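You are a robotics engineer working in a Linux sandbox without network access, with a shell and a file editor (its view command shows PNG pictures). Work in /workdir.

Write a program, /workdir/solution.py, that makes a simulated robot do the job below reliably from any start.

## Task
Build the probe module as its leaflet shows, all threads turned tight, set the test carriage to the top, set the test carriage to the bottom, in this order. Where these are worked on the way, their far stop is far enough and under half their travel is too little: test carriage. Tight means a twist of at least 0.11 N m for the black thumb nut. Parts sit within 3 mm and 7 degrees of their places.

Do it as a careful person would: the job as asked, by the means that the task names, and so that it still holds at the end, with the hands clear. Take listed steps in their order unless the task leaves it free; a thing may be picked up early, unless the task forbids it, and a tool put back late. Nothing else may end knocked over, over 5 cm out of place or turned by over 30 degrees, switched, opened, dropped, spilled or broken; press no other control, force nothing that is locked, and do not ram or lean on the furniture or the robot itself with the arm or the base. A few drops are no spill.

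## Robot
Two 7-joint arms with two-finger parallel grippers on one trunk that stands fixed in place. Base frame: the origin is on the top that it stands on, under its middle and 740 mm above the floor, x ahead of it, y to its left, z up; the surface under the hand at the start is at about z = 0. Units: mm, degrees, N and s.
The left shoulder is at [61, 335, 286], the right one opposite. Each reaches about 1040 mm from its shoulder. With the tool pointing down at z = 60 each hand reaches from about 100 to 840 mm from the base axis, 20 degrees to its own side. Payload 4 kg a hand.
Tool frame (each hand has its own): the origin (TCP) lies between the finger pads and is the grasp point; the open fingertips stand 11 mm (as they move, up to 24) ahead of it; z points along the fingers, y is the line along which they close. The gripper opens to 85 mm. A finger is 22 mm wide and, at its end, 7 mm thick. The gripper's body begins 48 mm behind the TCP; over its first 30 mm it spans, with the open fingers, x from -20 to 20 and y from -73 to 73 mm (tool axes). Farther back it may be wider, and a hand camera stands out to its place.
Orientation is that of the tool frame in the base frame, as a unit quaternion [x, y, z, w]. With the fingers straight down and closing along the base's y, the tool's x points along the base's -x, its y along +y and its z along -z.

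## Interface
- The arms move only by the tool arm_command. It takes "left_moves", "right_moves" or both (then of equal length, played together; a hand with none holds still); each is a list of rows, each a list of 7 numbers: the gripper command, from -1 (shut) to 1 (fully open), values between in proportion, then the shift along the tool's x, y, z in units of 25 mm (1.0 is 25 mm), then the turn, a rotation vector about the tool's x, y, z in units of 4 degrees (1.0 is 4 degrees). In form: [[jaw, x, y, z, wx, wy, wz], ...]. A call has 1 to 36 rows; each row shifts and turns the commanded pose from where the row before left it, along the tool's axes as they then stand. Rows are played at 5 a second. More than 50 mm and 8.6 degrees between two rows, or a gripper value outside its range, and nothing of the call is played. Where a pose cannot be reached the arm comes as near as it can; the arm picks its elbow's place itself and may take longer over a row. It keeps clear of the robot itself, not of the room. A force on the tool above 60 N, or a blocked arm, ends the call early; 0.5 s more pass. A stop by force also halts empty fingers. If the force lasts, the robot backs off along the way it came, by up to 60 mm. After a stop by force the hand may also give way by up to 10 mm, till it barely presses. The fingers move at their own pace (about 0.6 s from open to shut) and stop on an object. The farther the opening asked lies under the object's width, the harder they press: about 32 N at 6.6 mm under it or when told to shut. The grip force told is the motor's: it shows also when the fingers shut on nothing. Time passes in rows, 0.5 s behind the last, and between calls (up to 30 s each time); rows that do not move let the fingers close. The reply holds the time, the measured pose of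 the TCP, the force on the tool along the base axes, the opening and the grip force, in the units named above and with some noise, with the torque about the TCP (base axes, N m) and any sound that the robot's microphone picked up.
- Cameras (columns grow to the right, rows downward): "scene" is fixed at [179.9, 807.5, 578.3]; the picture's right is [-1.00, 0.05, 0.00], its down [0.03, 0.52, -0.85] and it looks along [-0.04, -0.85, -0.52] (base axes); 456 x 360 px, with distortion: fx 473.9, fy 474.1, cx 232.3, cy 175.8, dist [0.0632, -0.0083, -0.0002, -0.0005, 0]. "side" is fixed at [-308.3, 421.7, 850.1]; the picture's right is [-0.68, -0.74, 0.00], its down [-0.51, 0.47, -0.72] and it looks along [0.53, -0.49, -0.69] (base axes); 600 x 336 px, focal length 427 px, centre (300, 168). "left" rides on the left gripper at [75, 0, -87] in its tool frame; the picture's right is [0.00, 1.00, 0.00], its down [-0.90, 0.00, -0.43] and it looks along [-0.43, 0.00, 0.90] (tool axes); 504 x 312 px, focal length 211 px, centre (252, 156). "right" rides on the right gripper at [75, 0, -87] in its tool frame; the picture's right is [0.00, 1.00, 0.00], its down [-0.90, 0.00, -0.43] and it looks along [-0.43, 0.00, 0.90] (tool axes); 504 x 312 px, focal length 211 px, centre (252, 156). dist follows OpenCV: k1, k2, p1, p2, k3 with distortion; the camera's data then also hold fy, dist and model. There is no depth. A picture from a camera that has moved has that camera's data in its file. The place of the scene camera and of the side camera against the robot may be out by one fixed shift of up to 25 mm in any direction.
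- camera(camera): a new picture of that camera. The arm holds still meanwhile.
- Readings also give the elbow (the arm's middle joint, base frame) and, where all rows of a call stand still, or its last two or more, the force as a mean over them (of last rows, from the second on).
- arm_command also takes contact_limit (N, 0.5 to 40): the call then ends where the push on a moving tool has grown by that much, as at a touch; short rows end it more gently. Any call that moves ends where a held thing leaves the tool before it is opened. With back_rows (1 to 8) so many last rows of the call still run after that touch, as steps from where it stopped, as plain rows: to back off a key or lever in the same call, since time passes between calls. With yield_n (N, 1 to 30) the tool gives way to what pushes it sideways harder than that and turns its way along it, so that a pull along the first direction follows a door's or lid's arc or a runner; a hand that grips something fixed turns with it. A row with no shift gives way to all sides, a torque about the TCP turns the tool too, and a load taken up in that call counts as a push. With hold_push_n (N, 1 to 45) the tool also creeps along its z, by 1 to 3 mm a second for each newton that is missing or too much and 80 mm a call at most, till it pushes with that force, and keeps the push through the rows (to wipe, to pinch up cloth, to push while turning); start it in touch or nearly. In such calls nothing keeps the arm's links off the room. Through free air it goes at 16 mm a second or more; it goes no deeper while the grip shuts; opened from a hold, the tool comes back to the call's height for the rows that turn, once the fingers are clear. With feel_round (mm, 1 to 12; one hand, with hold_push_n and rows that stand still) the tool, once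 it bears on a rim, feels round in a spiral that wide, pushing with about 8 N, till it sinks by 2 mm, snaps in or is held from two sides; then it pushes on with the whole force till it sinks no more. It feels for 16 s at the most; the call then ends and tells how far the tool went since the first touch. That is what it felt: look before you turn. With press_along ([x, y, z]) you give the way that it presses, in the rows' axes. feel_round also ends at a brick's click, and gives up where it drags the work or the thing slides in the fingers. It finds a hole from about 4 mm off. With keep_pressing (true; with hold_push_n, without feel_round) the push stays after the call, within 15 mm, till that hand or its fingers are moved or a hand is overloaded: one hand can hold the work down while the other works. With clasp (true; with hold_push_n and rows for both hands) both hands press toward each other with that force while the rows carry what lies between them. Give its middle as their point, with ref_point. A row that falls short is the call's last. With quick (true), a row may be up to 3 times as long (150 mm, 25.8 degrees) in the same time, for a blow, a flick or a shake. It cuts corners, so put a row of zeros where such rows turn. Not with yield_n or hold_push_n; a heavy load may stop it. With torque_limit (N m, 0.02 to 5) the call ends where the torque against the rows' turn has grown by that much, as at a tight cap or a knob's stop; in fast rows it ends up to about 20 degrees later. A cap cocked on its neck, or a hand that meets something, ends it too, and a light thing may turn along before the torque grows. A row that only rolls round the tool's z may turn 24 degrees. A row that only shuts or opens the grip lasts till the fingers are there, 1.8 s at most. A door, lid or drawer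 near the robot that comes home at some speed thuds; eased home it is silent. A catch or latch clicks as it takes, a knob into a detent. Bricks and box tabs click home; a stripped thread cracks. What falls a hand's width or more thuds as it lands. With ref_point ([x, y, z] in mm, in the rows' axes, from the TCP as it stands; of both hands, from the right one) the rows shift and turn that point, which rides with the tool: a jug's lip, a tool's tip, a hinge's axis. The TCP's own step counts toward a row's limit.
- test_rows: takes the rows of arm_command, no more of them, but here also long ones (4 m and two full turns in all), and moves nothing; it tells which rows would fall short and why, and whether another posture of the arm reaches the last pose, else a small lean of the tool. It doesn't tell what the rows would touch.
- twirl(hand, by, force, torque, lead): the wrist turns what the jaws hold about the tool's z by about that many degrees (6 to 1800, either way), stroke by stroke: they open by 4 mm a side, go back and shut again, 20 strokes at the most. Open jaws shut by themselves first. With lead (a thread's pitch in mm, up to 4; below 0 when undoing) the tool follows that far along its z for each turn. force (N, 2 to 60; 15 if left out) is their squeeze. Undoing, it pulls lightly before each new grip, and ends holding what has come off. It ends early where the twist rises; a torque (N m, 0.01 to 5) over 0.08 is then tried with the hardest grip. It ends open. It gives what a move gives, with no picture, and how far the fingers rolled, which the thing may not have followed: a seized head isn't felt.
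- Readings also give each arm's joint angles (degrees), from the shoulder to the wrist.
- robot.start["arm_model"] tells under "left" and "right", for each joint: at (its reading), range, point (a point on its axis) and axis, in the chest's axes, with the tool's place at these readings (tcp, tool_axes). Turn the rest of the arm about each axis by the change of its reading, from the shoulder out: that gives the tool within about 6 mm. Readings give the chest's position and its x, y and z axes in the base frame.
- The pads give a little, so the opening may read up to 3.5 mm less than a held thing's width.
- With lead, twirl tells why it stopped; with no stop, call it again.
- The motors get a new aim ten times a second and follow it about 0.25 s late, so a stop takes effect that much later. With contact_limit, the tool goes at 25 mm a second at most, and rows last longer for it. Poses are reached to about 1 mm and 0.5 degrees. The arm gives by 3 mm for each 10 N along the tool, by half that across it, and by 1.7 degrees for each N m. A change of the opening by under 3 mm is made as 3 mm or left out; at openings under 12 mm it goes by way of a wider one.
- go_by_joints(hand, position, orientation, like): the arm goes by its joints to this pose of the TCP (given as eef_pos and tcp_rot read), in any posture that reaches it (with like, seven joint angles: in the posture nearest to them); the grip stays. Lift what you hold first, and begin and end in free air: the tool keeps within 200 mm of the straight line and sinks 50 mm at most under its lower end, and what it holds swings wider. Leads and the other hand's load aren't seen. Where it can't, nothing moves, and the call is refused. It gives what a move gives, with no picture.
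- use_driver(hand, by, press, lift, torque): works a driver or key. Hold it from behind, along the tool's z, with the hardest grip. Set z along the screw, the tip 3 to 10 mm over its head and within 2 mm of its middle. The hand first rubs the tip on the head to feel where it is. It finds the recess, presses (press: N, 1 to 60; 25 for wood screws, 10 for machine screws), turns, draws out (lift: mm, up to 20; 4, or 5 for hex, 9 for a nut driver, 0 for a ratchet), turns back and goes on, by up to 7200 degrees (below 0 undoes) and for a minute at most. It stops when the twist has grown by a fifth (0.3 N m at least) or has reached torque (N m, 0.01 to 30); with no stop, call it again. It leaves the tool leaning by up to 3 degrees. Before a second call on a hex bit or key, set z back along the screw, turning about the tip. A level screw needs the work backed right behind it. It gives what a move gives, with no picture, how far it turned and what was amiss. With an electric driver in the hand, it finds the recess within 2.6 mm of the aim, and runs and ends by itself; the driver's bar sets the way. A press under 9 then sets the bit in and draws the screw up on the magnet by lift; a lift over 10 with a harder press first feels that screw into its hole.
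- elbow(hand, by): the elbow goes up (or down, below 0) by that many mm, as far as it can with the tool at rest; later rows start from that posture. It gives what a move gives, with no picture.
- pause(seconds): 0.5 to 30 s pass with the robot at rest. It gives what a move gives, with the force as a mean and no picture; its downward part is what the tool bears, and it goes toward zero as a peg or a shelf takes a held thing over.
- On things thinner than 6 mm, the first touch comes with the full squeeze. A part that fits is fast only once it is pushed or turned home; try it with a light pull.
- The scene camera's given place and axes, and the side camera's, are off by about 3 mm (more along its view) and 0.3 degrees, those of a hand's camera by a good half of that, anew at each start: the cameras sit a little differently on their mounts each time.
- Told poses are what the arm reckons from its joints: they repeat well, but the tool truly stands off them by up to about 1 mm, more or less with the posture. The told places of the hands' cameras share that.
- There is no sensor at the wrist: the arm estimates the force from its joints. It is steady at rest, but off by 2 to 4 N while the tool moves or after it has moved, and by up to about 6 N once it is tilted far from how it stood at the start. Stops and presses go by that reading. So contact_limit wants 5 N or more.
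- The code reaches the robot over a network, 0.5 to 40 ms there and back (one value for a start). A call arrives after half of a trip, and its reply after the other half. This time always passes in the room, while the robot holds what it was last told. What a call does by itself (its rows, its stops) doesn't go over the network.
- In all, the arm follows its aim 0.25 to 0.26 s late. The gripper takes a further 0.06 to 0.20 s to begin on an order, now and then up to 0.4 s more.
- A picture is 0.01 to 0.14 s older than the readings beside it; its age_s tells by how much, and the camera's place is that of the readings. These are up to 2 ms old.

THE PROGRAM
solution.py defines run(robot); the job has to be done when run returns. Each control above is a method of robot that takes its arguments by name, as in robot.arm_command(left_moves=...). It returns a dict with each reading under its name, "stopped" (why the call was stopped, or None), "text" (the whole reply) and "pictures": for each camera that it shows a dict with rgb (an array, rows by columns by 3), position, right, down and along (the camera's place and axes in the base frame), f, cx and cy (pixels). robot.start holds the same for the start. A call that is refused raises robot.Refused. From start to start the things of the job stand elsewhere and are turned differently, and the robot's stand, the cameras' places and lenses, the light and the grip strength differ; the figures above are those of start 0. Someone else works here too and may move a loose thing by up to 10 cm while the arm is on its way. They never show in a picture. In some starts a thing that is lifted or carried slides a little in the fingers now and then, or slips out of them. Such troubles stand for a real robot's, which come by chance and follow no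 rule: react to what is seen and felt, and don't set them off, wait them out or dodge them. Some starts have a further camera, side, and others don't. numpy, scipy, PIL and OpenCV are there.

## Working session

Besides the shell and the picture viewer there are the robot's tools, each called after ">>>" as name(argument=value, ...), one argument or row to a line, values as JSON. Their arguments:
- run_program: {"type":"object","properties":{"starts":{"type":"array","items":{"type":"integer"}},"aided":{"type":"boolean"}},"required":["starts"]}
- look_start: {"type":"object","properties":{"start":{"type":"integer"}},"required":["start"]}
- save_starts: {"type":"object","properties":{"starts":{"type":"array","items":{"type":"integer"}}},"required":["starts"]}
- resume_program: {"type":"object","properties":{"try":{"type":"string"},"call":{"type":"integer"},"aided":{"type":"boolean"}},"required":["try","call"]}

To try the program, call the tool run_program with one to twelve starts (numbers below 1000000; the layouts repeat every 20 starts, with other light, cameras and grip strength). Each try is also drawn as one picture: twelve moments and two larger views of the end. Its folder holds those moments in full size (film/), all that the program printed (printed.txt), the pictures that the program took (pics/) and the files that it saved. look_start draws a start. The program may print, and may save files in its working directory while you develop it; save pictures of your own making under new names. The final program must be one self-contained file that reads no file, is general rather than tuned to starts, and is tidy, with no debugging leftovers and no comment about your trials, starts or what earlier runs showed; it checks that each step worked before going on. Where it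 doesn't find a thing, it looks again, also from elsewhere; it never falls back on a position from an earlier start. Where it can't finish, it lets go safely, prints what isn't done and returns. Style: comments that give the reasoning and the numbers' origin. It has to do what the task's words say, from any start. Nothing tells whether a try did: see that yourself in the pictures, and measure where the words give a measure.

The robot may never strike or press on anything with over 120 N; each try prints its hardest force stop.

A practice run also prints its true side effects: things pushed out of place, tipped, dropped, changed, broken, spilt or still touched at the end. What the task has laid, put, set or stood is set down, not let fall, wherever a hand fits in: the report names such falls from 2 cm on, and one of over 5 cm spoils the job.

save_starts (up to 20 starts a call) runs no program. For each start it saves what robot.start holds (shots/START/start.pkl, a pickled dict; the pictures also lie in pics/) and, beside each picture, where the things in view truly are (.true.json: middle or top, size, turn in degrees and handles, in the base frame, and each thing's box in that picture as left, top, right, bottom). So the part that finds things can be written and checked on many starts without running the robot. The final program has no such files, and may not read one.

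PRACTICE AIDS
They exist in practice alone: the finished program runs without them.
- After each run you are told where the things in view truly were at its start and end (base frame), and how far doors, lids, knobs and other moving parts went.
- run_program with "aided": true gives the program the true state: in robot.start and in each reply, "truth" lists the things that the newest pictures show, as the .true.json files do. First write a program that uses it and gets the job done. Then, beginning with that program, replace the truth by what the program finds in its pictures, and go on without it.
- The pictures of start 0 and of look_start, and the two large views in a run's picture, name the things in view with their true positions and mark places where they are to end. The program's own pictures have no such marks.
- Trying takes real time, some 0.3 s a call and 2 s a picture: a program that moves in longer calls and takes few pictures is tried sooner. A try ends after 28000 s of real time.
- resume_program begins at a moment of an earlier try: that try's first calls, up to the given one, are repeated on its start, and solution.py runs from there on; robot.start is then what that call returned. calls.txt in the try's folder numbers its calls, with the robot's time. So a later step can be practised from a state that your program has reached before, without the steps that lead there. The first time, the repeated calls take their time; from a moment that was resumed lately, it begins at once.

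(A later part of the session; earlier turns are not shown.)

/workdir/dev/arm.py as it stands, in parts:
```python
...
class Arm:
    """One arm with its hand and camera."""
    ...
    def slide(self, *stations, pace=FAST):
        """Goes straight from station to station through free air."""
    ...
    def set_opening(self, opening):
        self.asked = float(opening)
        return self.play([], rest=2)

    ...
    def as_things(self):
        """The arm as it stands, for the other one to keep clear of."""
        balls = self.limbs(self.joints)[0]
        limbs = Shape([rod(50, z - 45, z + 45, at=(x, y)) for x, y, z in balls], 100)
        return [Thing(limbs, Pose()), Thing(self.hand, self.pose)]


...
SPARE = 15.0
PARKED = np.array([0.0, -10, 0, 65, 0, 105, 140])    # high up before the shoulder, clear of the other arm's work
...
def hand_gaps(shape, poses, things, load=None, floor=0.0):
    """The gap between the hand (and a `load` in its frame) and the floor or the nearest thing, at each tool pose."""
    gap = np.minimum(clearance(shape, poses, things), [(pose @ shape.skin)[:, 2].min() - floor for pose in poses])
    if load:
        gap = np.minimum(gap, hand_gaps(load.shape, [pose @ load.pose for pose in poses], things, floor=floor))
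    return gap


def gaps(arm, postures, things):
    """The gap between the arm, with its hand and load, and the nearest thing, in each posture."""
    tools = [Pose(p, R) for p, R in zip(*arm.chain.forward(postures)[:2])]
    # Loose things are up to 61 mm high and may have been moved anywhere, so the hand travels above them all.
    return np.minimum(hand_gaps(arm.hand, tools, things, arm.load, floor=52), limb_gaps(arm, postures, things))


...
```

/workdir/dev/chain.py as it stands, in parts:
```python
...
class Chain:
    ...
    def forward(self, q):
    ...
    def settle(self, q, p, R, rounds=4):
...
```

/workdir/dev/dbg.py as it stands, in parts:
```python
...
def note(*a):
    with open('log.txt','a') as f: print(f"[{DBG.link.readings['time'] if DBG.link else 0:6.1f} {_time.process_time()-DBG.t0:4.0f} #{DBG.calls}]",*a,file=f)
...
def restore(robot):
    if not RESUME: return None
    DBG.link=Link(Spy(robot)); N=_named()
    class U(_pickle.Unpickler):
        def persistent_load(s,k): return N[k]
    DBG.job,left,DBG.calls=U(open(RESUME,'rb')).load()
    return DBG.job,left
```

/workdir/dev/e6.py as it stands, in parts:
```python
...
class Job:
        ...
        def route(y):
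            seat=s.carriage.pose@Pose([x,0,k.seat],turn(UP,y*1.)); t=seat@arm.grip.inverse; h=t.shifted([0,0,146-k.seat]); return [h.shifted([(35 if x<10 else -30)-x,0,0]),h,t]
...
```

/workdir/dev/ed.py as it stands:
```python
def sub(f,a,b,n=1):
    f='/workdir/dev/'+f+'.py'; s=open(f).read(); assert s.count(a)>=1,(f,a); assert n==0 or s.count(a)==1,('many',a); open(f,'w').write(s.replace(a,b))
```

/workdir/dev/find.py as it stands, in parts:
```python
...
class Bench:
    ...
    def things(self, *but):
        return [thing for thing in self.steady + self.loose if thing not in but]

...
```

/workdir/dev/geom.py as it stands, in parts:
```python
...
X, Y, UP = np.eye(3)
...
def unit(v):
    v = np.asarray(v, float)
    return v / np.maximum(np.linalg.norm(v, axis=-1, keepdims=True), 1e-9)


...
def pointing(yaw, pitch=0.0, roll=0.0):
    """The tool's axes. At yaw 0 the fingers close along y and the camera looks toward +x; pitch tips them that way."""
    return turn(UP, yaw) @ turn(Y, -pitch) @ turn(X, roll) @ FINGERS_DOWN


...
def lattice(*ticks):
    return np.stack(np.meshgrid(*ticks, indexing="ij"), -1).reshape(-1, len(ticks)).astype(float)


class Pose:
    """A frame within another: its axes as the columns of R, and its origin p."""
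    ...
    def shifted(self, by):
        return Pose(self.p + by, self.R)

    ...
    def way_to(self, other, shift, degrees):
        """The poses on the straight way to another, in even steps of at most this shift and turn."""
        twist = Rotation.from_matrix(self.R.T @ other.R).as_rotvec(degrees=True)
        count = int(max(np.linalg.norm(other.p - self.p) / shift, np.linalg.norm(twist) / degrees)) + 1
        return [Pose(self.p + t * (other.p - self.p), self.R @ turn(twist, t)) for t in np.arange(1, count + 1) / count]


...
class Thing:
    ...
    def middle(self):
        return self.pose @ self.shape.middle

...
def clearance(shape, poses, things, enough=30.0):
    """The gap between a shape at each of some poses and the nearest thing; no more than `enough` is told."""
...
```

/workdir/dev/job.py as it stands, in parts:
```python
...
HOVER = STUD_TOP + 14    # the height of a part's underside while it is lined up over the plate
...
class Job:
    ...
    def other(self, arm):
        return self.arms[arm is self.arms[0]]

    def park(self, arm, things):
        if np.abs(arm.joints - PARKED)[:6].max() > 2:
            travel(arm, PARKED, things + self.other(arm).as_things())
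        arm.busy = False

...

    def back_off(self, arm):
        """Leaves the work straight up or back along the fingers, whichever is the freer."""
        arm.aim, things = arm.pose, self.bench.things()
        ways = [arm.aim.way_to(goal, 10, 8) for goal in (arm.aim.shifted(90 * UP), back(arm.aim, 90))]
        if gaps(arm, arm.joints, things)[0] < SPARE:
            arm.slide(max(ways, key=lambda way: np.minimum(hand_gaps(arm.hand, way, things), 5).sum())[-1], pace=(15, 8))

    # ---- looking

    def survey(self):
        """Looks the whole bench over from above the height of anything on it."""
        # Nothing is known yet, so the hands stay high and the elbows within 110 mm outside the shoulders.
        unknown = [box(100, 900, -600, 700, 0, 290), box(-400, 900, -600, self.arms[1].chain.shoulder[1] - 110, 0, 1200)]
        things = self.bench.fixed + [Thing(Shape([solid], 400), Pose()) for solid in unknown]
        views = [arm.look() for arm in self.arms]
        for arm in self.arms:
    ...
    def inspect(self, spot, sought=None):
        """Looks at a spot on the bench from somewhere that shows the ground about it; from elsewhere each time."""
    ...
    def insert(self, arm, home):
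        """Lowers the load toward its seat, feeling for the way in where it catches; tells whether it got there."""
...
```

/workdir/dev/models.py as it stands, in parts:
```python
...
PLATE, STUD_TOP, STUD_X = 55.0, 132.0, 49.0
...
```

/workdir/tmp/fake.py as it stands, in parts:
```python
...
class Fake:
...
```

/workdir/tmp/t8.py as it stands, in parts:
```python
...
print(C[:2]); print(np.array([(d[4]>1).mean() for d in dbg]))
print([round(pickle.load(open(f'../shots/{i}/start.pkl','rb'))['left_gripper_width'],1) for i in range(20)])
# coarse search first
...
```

```bash
cd /workdir; ls -t tmp/*.py | head -12; cat tmp/fake.py; cat $(ls -t tmp/t*.py | head -1) | head -60
```

```text
tmp/t36.py
tmp/t35.py
tmp/t34.py
tmp/t33.py
tmp/t32.py
tmp/t31.py
tmp/t30.py
tmp/lib.py
tmp/t26.py
tmp/t24.py
tmp/t23.py
tmp/t25.py
# kinematic stand-in for the robot: checks planning code without the simulator
import pickle,numpy as np,sys,time,copy
from scipy.spatial.transform import Rotation
sys.path.insert(0,'/workdir'); import solution as S
VERB=len(sys.argv)>1
class Fake:
    class Refused(Exception): pass
    def __init__(s,n):
        s.start=pickle.load(open(f'/workdir/shots/{n}/start.pkl','rb')); s.r=dict(s.start); s.width=None
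        s.ch={a:S.Chain(s.start['arm_model'][a],np.array(s.start['chest position'])) for a in('left','right')}
    def pose(s,a): return S.Pose(s.r[a+'_eef_pos'],Rotation.from_quat(s.r[a+'_tcp_rot']).as_matrix())
    def put(s,a,P,q):
        s.r=dict(s.r); s.r[a+'_eef_pos']=P.p; s.r[a+'_tcp_rot']=Rotation.from_matrix(P.R).as_quat(); s.r[a+'_joint angles']=q
        rg=s.ch[a].range
        if ((q<rg[:,0])|(q>rg[:,1])).any(): print('  !!! joint limit',a,q.round())
    def arm_command(s,left_moves=None,right_moves=None,**k):
        for a,rows in(('left',left_moves),('right',right_moves)):
            if rows is None: continue
            assert 1<=len(rows)<=36
            P=s.pose(a); q=np.array(s.r[a+'_joint angles'],float)
            for r in rows:
                r=np.array(r); assert np.linalg.norm(r[1:4])<=2 and -1<=r[0]<=1 and (np.linalg.norm(r[4:])<=2.15 or (abs(r[6])<=6 and not r[1:6].round(6).any())),r
                P=P@S.Pose(r[1:4]*25,S.turn(r[4:],4.)); q=s.ch[a].settle(q,P.p,P.R)[0][0]
            s.put(a,P,q); s.r[a+'_gripper_width']=max((r[0]+1)*42.5,(s.width or (lambda a:15))(a) if r[0]==-1 else 0); s.r['time']+=len(rows)*.2+.5
        return s.r
    def go_by_joints(s,hand,position,orientation,like):
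        if VERB: print("   joints",hand,np.round(s.r[hand+"_joint angles"]),"->",np.round(like),np.round(position))
        dq=np.abs(np.array(like)-s.r[hand+'_joint angles']).max()
        s.put(hand,S.Pose(position,Rotation.from_quat(orientation).as_matrix()),np.array(like)); s.r['time']+=dq/20+1; return s.r
    def pause(s,seconds): return s.r
    def camera(s,camera):
        p0=s.start['pictures'][camera]; T0=S.Pose(s.start[camera+'_eef_pos'],Rotation.from_quat(s.start[camera+'_tcp_rot']).as_matrix()); C=s.pose(camera)@T0.inverse@S.Arm.told(p0)
        return {'pictures':{camera:dict(p0,position=C.p,right=C.R[:,0],down=C.R[:,1],along=C.R[:,2],rgb=np.full_like(p0['rgb'],128))}}
if __name__=='__main__':
    S.refine=lambda t,*a,**k:(t.pose,1.)
    t=time.time(); S.run(Fake(int(__import__("os").environ.get("N",0)))); print(time.time()-t)
from lib import *
ims=[]
for run,p,cs in (('023_start10',[304.6,118.2,0],(213,216,238,248)),('023_start0',[302,-105,0],None)):
    S=shots(run); W=Part(WHEEL,Pose(p))
    cs=cs or sorted(S)[-8::2]
    for c in cs:
        v=view(S[c],60); W.pose=refine(Thing(Shape(WHEEL.shape.solids),Pose(p)),[v],[],[2,2,.01,.01,.01,.01]); 
        pts,ways=SLOTS; e=v.edges(W.pose@pts,ways)
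        print(c,round(np.linalg.norm(v.camera.p-W.middle)),v.agreement(e,np.zeros((1,3))).mean().round(2), match(W,[v]))
        ims.append(overlay(v,[],crop=W,size=300))
sheet(ims,4)
```

```bash
cd /workdir; tail -8 runs/024_start0/calls.txt; tail -12 runs/024_start0/log.txt | cut -c1-250; cat runs/024_start0/printed.txt; ls runs/024_start0/film; ls -a runs/024_start0
```

```text
410 834.2 s twirl
411 835.5 s arm_command
412 836.4 s arm_command
413 838.5 s arm_command
414 870.2 s go_by_joints
415 872.4 s arm_command
416 875.3 s go_by_joints
417 878.1 s go_by_joints
[ 829.8  124 #407]   twirl [-0.2  0.1  7.6] 98 0.0 [-1.5 -0.1 -1.5]
[ 831.9  124 #410]    > twirl fingers rolled: 0.0 | strokes: 0 | stopped: the jaws are shut, and hold nothing
[ 834.2  124 #410]   twirl [-0.2  0.   7.6] 97 0.0 [ 1.1  0.1 -0.8]
[ 836.4  124 #412] TROUBLE the thumb nut does not come tight
[ 838.5  171 #413] PLAN thumb nut [354.6  86.4   7. ] 0 0 0.69 none [([355.0, 86.0, 7.0], 0, 80.0, None)]
[ 838.5  171 #413] INSPECT [355.  86.   7.] left -150 40 5.1
[ 838.5  171 #414]    > go_by_joints stops so far: 1, the hardest at 66 N | stopped (left hand): the force on the tool passed its limit at 66 N (the readings are from after the stop); the commanded pose is now the measured one
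[ 870.2  171 #414] TROUBLE the left arm was stopped: stopped (left hand): the force on the tool passed its limit at 66 N (the readings are from after the stop); the commanded pose is now the measured one
[ 870.2  171 #415]    > arm_command stops so far: 1, the hardest at 66 N
[ 872.4  171 #416]    > go_by_joints stops so far: 1, the hardest at 66 N
[ 875.3  171 #417]    > go_by_joints stops so far: 1, the hardest at 66 N
[ 878.1  171 #417] END 3
Stopped, because practice: the left arm was stopped: stopped (left hand): the force on the tool passed its limit at 66 N (the readings are from after the stop); the commanded pose is now the measured one. Not done: the thumb nut, the thumb nut, the carriage's run to the top and the bottom.
00_0s.png
01_58s.png
02_123s.png
03_152s.png
04_188s.png
05_246s.png
06_309s.png
07_386s.png
08_488s.png
09_587s.png
10_733s.png
11_878s.png
.
..
calls.txt
check.pkl
film
film.png
hand.pkl
log.txt
pics
printed.txt
solution.py
state_0.pkl
state_117.pkl
state_150.pkl
state_180.pkl
state_218.pkl
state_250.pkl
state_277.pkl
state_306.pkl
state_34.pkl
state_62.pkl
state_90.pkl
```

View /workdir/runs/024_start0/film.png

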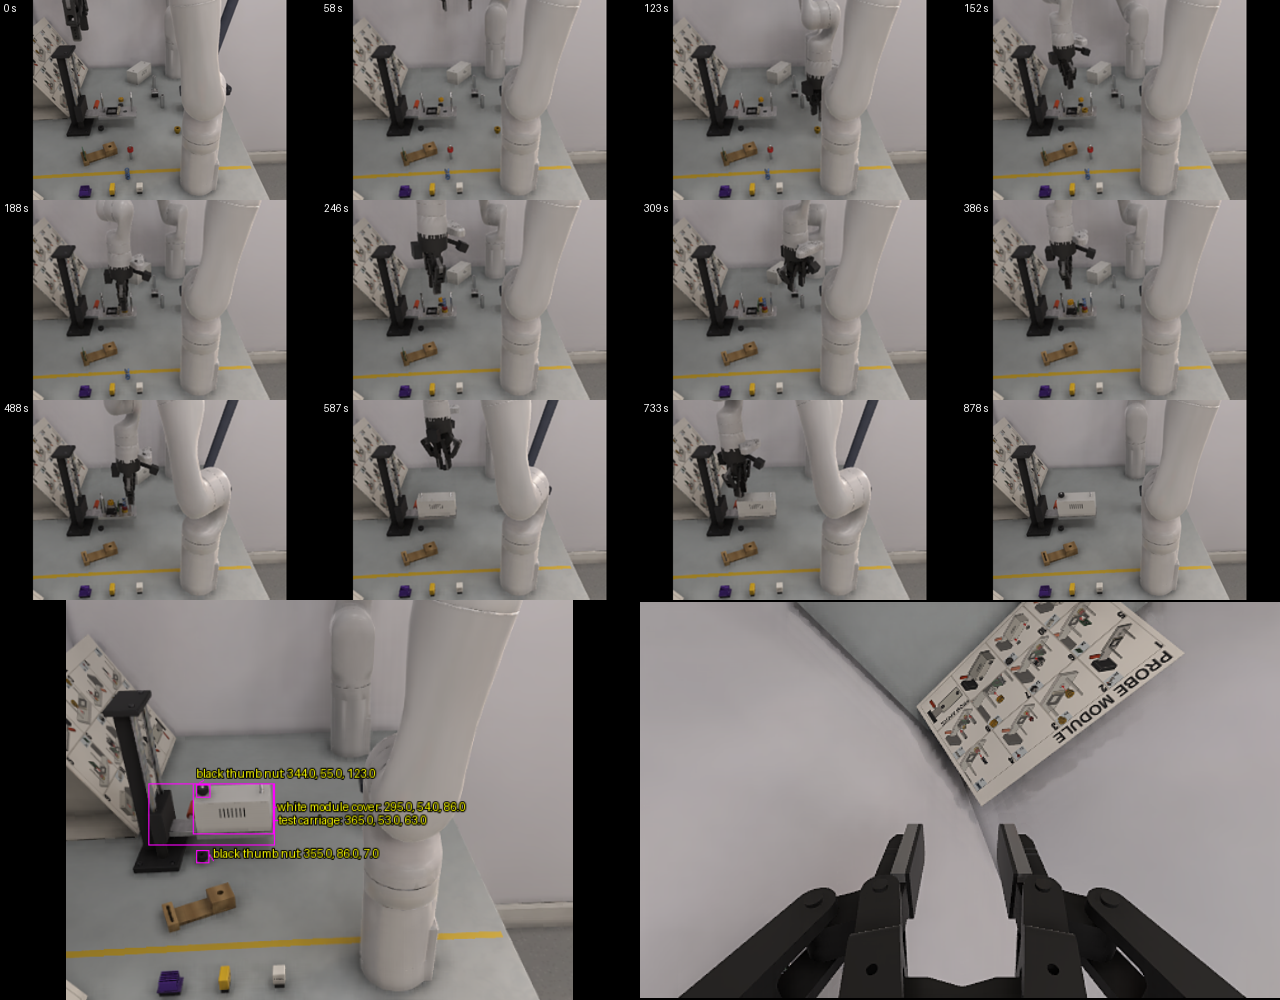

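```bash
cd /workdir/tmp; export OMP_NUM_THREADS=1 OPENBLAS_NUM_THREADS=1; cat > t37.py <<'E'
import sys,pickle,time,os
sys.argv=sys.argv[:1]
from fake import *
S.RESUME='/workdir/runs/024_start0/state_306.pkl'
F=Fake(0); S.restore(F); job=S.Job(F); b=job.bench
np.set_printoptions(precision=1,suppress=True,linewidth=170)
L,R=job.arms
def put(a,q):
    p,Rm=a.chain.forward(np.array(q,float))[:2]; F.put(a.name,S.Pose(p[0],Rm[0]),np.array(q,float)); a.aim=S.Pose(p[0],Rm[0]); job.link.readings=F.r
print([(p.kind.name,p.middle.round(),round(p.score,2)) for p in b.loose])
put(R,S.PARKED); R.busy=False
q=L.chain.settle(np.array([20,20,-42,116,18,50,10.]),np.array([344.5,54.6,236.]),S.pointing(97),20)[0][0]; print(q)
put(L,q); F.r['left_gripper_width']=29; L.asked=29; L.busy=True
import fake; fake.VERB=True
og=S.Arm.swing
def sw(a,goal):
    P=np.linspace(a.joints,goal,12); print('swing',a.joints,goal); print(S.gaps(a,P,b.things())); print(a.chain.forward(P)[0].T); og(a,goal)
S.Arm.swing=sw
b.update=lambda *a,**k:None
q0=q
for i in range(4):
    put(L,q0); job.inspect(np.array([354.6,86.4,7]),S.NUT); print(open('log.txt').readlines()[-1])
print(L.chain.range)
E
python t37.py
```

```text
[('thumb nut', array([300., -56.,   7.]), np.float64(0.85)), ('thumb nut', array([355.,  86.,   7.]), np.float64(0.69)), ('holder', array([341., 211.,  12.]), np.float64(0.59)), ('other thing', array([355., 415.,  14.]), 0.42), ('other thing', array([355., 350.,  14.]), 0.42), ('other thing', array([282., 354.,  14.]), 0.42), ('other thing', array([283., 419.,  14.]), 0.42), ('other thing', array([395., 111.,  23.]), 0.42), ('other thing', array([353.,  16.,  14.]), 0.42), ('other thing', array([290.,  16.,  14.]), 0.42), ('other thing', array([318.,  16.,  14.]), 0.42), ('other thing', array([ 297.,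 -422.,   14.]), 0.42), ('other thing', array([ 265., -415.,   14.]), 0.42), ('other thing', array([ 315., -422.,   14.]), 0.42), ('other thing', array([ 225., -415.,   14.]), 0.42), ('other thing', array([342.,  52.,  14.]), 0.17), ('other thing', array([428.,  -0.,  23.]), 0.17), ('other thing', array([392.,  78.,  23.]), 0.17), ('other thing', array([665., 470.,  14.]), 0.17), ('other thing', array([302.,  52.,  14.]), 0.17), ('other thing', array([450.,   2.,  23.]), 0.17), ('other thing', array([ 38., -42.,  14.]), 0.17), ('other thing', array([545., 450.,  14.]), 0.17), ('other thing', array([468., 368.,  14.]), 0.17), ('other thing', array([442., 105.,  23.]), 0.17), ('other thing', array([542., 410.,  14.]), 0.17), ('other thing', array([520., 362.,  14.]), 0.17), ('other thing', array([245., 480.,  14.]), 0.17), ('other thing', array([605., 408.,  14.]), 0.17), ('other thing', array([650., 362.,  14.]), 0.17), ('other thing', array([400.,  28.,  23.]), 0.17), ('other thing', array([592., -62.,  14.]), 0.17), ('other thing', array([332., 470.,  14.]), 0.17), ('other thing', array([660., -50.,  14.]), 0.17), ('other thing', array([575., 442.,  14.]), 0.17), ('other thing', array([580., 372.,  14.]), 0.17), ('other thing', array([290., 465.,  14.]), 0.17), ('other thing', array([648., 435.,  14.]), 0.17), ('other thing', array([ -8., 282.,  14.]), 0.17), ('other thing', array([390.,  -5.,  14.]), 0.17), ('other thing', array([ 188., -310.,   14.]), 0.17), ('other thing', array([ 73., -31.,  14.]), 0.17), ('other thing', array([256.,  34.,  14.]), 0.17), ('other thing', array([256.,  51.,  14.]), 0.17), ('other thing', array([ 270., -300.,   14.]), 0.17), ('holder', array([279., 187.,  12.]), np.float64(0.47))]
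[ 12.2  21.6 -43.1 100.2  16.2  64.6  22.7]
swing [ 12.2  21.6 -43.1 100.2  16.2  64.6  22.7] [  3.2   5.    5.9 101.4 -17.3  85.  -54. ]
[ 0.5  1.5 14.2 30.  30.  30.  30.  30.  30.  30.  30.  30. ]
[[344.5 351.  355.1 357.3 357.9 357.2 355.6 353.6 351.4 349.3 347.5 346. ]
 [ 54.6  81.4 106.7 130.  151.4 170.8 188.1 203.5 217.1 229.2 240.1 250.1]
 [236.  238.8 243.  248.4 254.9 262.3 270.7 279.9 290.  300.9 312.7 325.4]]
   joints left [ 12.  22. -43. 100.  16.  65.  23.] -> [  3.   5.   6. 101. -17.  85. -54.] [346. 250. 325.]
swing [  3.2   5.    5.9 101.4 -17.3  85.  -54. ] [ 15.9  20.6   0.2 109.5 -23.3  57.3 -61.7]
[30.  30.  30.  30.  30.  30.  30.  30.  30.  23.5 17.3 11.3]
[[346.  353.  359.2 364.7 369.3 373.2 376.3 378.7 380.3 381.1 381.3 380.7]
 [250.1 239.6 228.9 218.  207.1 196.1 185.  174.  163.2 152.4 141.9 131.5]
 [325.4 313.2 300.8 288.4 275.8 263.1 250.4 237.7 224.9 212.  199.2 186.4]]
   joints left [  3.   5.   6. 101. -17.  85. -54.] -> [ 16.  21.   0. 110. -23.  57. -62.] [381. 132. 186.]
[   0.0    0 #306] INSPECT [355.  86.   7.] left -120 20 3.8

swing [ 12.2  21.6 -43.1 100.2  16.2  64.6  22.7] [ -8.8   3.8 -31.7 119.2  -9.6  71.5  16.5]
[-0.5  2.4  7.7 20.9 30.  30.  30.  30.  30.  30.  30.  30. ]
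[[344.5 338.1 330.6 322.1 312.7 302.6 291.8 280.5 268.9 257.1 245.3 233.7]
 [ 54.6  74.9  94.  111.8 128.2 143.1 156.5 168.2 178.3 186.8 193.6 198.7]
 [236.  235.9 236.1 236.3 236.8 237.3 238.  238.8 239.7 240.7 241.8 243. ]]
   joints left [ 12.  22. -43. 100.  16.  65.  23.] -> [ -9.   4. -32. 119. -10.  71.  17.] [234. 199. 243.]
swing [ -8.8   3.8 -31.7 119.2  -9.6  71.5  16.5] [ -3.   35.    0.2 103.5 -35.   70.1 -36. ]
[30. 30. 30. 30. 30. 30. 30. 30. 30. 30. 30. 30.]
[[233.7 246.  259.6 274.2 289.8 306.2 323.2 340.5 358.  375.5 392.8 409.6]
 [198.7 190.7 183.8 178.  173.6 170.5 168.7 168.4 169.5 172.1 176.1 181.6]
 [243.  241.3 238.8 235.3 230.7 224.7 217.3 208.5 198.1 186.1 172.7 157.8]]
   joints left [ -9.   4. -32. 119. -10.  71.  17.] -> [ -3.  35.   0. 104. -35.  70. -36.] [410. 182. 158.]
[   8.1    1 #310] INSPECT [355.  86.   7.] left -120 40 3.8

swing [ 12.2  21.6 -43.1 100.2  16.2  64.6  22.7] [ -8.8   3.8 -31.7 119.2  -9.6  71.5  16.5]
[-0.5  2.4  7.7 20.9 30.  30.  30.  30.  30.  30.  30.  30. ]
[[344.5 338.1 330.6 322.1 312.7 302.6 291.8 280.5 268.9 257.1 245.3 233.7]
 [ 54.6  74.9  94.  111.8 128.2 143.1 156.5 168.2 178.3 186.8 193.6 198.7]
 [236.  235.9 236.1 236.3 236.8 237.3 238.  238.8 239.7 240.7 241.8 243. ]]
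   joints left [ 12.  22. -43. 100.  16.  65.  23.] -> [ -9.   4. -32. 119. -10.  71.  17.] [234. 199. 243.]
swing [ -8.8   3.8 -31.7 119.2  -9.6  71.5  16.5] [ -3.   35.    0.2 103.5 -35.   70.1 -36. ]
[30. 30. 30. 30. 30. 30. 30. 30. 30. 30. 30. 30.]
[[233.7 246.  259.6 274.2 289.8 306.2 323.2 340.5 358.  375.5 392.8 409.6]
 [198.7 190.7 183.8 178.  173.6 170.5 168.7 168.4 169.5 172.1 176.1 181.6]
 [243.  241.3 238.8 235.3 230.7 224.7 217.3 208.5 198.1 186.1 172.7 157.8]]
   joints left [ -9.   4. -32. 119. -10.  71.  17.] -> [ -3.  35.   0. 104. -35.  70. -36.] [410. 182. 158.]
[  14.9    2 #314] INSPECT [355.  86.   7.] left -120 40 3.7

swing [ 12.2  21.6 -43.1 100.2  16.2  64.6  22.7] [ 11.1   3.  -11.4 114.6 -15.2  70.  -38.9]
[-0.5  1.3  6.2 25.2 27.3 27.1 27.4 30.  30.  30.  30.  30. ]
[[344.5 339.  333.  326.5 319.6 312.5 305.3 298.1 291.1 284.4 278.1 272.4]
 [ 54.6  70.8  85.7  99.4 111.7 122.5 131.9 139.8 146.3 151.3 155.  157.5]
 [236.  236.  236.6 237.8 239.5 241.7 244.3 247.4 250.9 254.8 259.2 264. ]]
   joints left [ 12.  22. -43. 100.  16.  65.  23.] -> [ 11.   3. -11. 115. -15.  70. -39.] [272. 158. 264.]
swing [ 11.1   3.  -11.4 114.6 -15.2  70.  -38.9] [ 11.5  17.    1.9 108.6 -21.7  63.4 -58.3]
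[30.  30.  30.  30.  30.  30.  30.  30.  26.7 28.8 30.  30. ]
[[272.4 282.  291.6 301.4 311.2 321.1 331.  340.9 350.8 360.6 370.4 380.1]
 [157.5 156.8 156.4 156.4 156.9 157.7 158.9 160.5 162.5 165.  167.8 171.1]
 [264.  260.9 257.6 253.9 250.  245.8 241.3 236.5 231.5 226.2 220.6 214.7]]
   joints left [ 11.   3. -11. 115. -15.  70. -39.] -> [ 12.  17.   2. 109. -22.  63. -58.] [380. 171. 215.]
swing [ 11.5  17.    1.9 108.6 -21.7  63.4 -58.3] [ 15.9  20.6   0.2 109.5 -23.3  57.3 -61.7]
[30.  30.  30.  30.  29.9 27.3 24.7 21.9 19.3 16.6 14.  10.7]
[[380.1 380.5 380.7 380.9 381.1 381.2 381.2 381.2 381.2 381.1 380.9 380.7]
 [171.1 167.5 163.9 160.3 156.7 153.1 149.5 145.9 142.3 138.7 135.1 131.5]
 [214.7 212.2 209.6 207.  204.4 201.9 199.3 196.7 194.1 191.5 188.9 186.4]]
   joints left [ 12.  17.   2. 109. -22.  63. -58.] -> [ 16.  21.   0. 110. -23.  57. -62.] [381. 132. 186.]
[  21.8    3 #318] INSPECT [355.  86.   7.] left -120 20 3.7

[[-175.  175.]
 [-126.  126.]
 [-175.  175.]
 [   2.  145.]
 [-175.  175.]
 [-117.  117.]
 [-175.  175.]]
```

```bash
cd /workdir/dev; cp job.py ../tmp/job_024.py; cat > /tmp/e.py <<'E'
import sys; sys.path.insert(0,'/workdir/dev')
from ed import sub
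s=open('/workdir/dev/job.py').read()
def cut(a,b,new):
    global s
    i=s.index(a); j=s.index(b,i); s=s[:i]+new+s[j:]
cut("    def park(self","    # ---- looking",'''    def back_off(self, arm, things):
        """Gets a hand clear: up or back along its fingers, and once it is above the studs, to wherever there is room."""
        stations = [arm.pose]
        while len(stations) < 8 and hand_gaps(arm.hand, stations[-1:], things, arm.load, LOOSE_TOP)[0] < SPARE:
            here, ways = stations[-1], [UP]
            if hand_gaps(arm.hand, [here], [], arm.load)[0] >= min(HOVER - 6, 29) and here.p[2] > HOVER + self.bench.raised:
                ways += [unit(way) for way in lattice([-1, 0, 1], [-1, 0, 1], [0, 1]) if way[:2].any()]
            if not arm.part or here.p[2] < PLATE + self.bench.raised:
                ways.append(-here.z)
            ways = [here.way_to(here.shifted(25 * way), 5, 8) for way in ways]
            stations.append(max(ways, key=lambda way: clearance(arm.hand, way, things, SPARE).clip(None, SPARE).sum())[-1])
        note('  back off',[p.p.round() for p in stations])  #dbg
        arm.slide(*stations, pace=(15, 8))

    def travel(self, arm, posture, things):
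        """Takes an arm to a posture. The robot's own way by the joints is not exactly known, so it has to begin in the clear."""
        if hand_gaps(arm.hand, [arm.pose], things, arm.load, LOOSE_TOP)[0] < ROOM:
            self.back_off(arm, things)
        travel(arm, posture, things + self.other(arm).as_things())

    def park(self, arm, things):
        if np.abs(arm.joints - PARKED)[:6].max() > 2:
            self.travel(arm, PARKED, things)
        arm.busy = False

    def begin(self, plan, things=None):
        """Takes an arm to the first pose of a plan, with the other one out of its way."""
        arm, things = plan.arm, things or self.bench.things()
        self.park(self.other(arm), things)
        arm.busy = True
        if not arm.part and arm.asked > plan.opening + 20:
            arm.set_opening(plan.opening)
        self.travel(arm, plan.posture, things)
        if not arm.part:
            arm.asked = plan.opening
        arm.slide(plan.route[0])

    @staticmethod
    def is_at(plan):
        return plan.arm.busy and np.abs(plan.posture - plan.arm.joints).max() < 12

''')
open('/workdir/dev/job.py','w').write(s)
E
grep -n "floor" arm.py job.py | head -20
```

```text
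arm.py:223:def hand_gaps(shape, poses, things, load=None, floor=0.0):
arm.py:224:    """The gap between the hand (and a `load` in its frame) and the floor or the nearest thing, at each tool pose."""
arm.py:225:    gap = np.minimum(clearance(shape, poses, things), [(pose @ shape.skin)[:, 2].min() - floor for pose in poses])
arm.py:227:        gap = np.minimum(gap, hand_gaps(load.shape, [pose @ load.pose for pose in poses], things, floor=floor))
arm.py:235:    return np.minimum(hand_gaps(arm.hand, tools, things, arm.load, floor=52), limb_gaps(arm, postures, things))
job.py:16:    floor = (part.pose @ part.shape.skin)[:, 2].min()
job.py:28:                    tool = tool.shifted(max(0, floor + 1.8 - (tool @ corners)[:, 2].min()) * UP)
```

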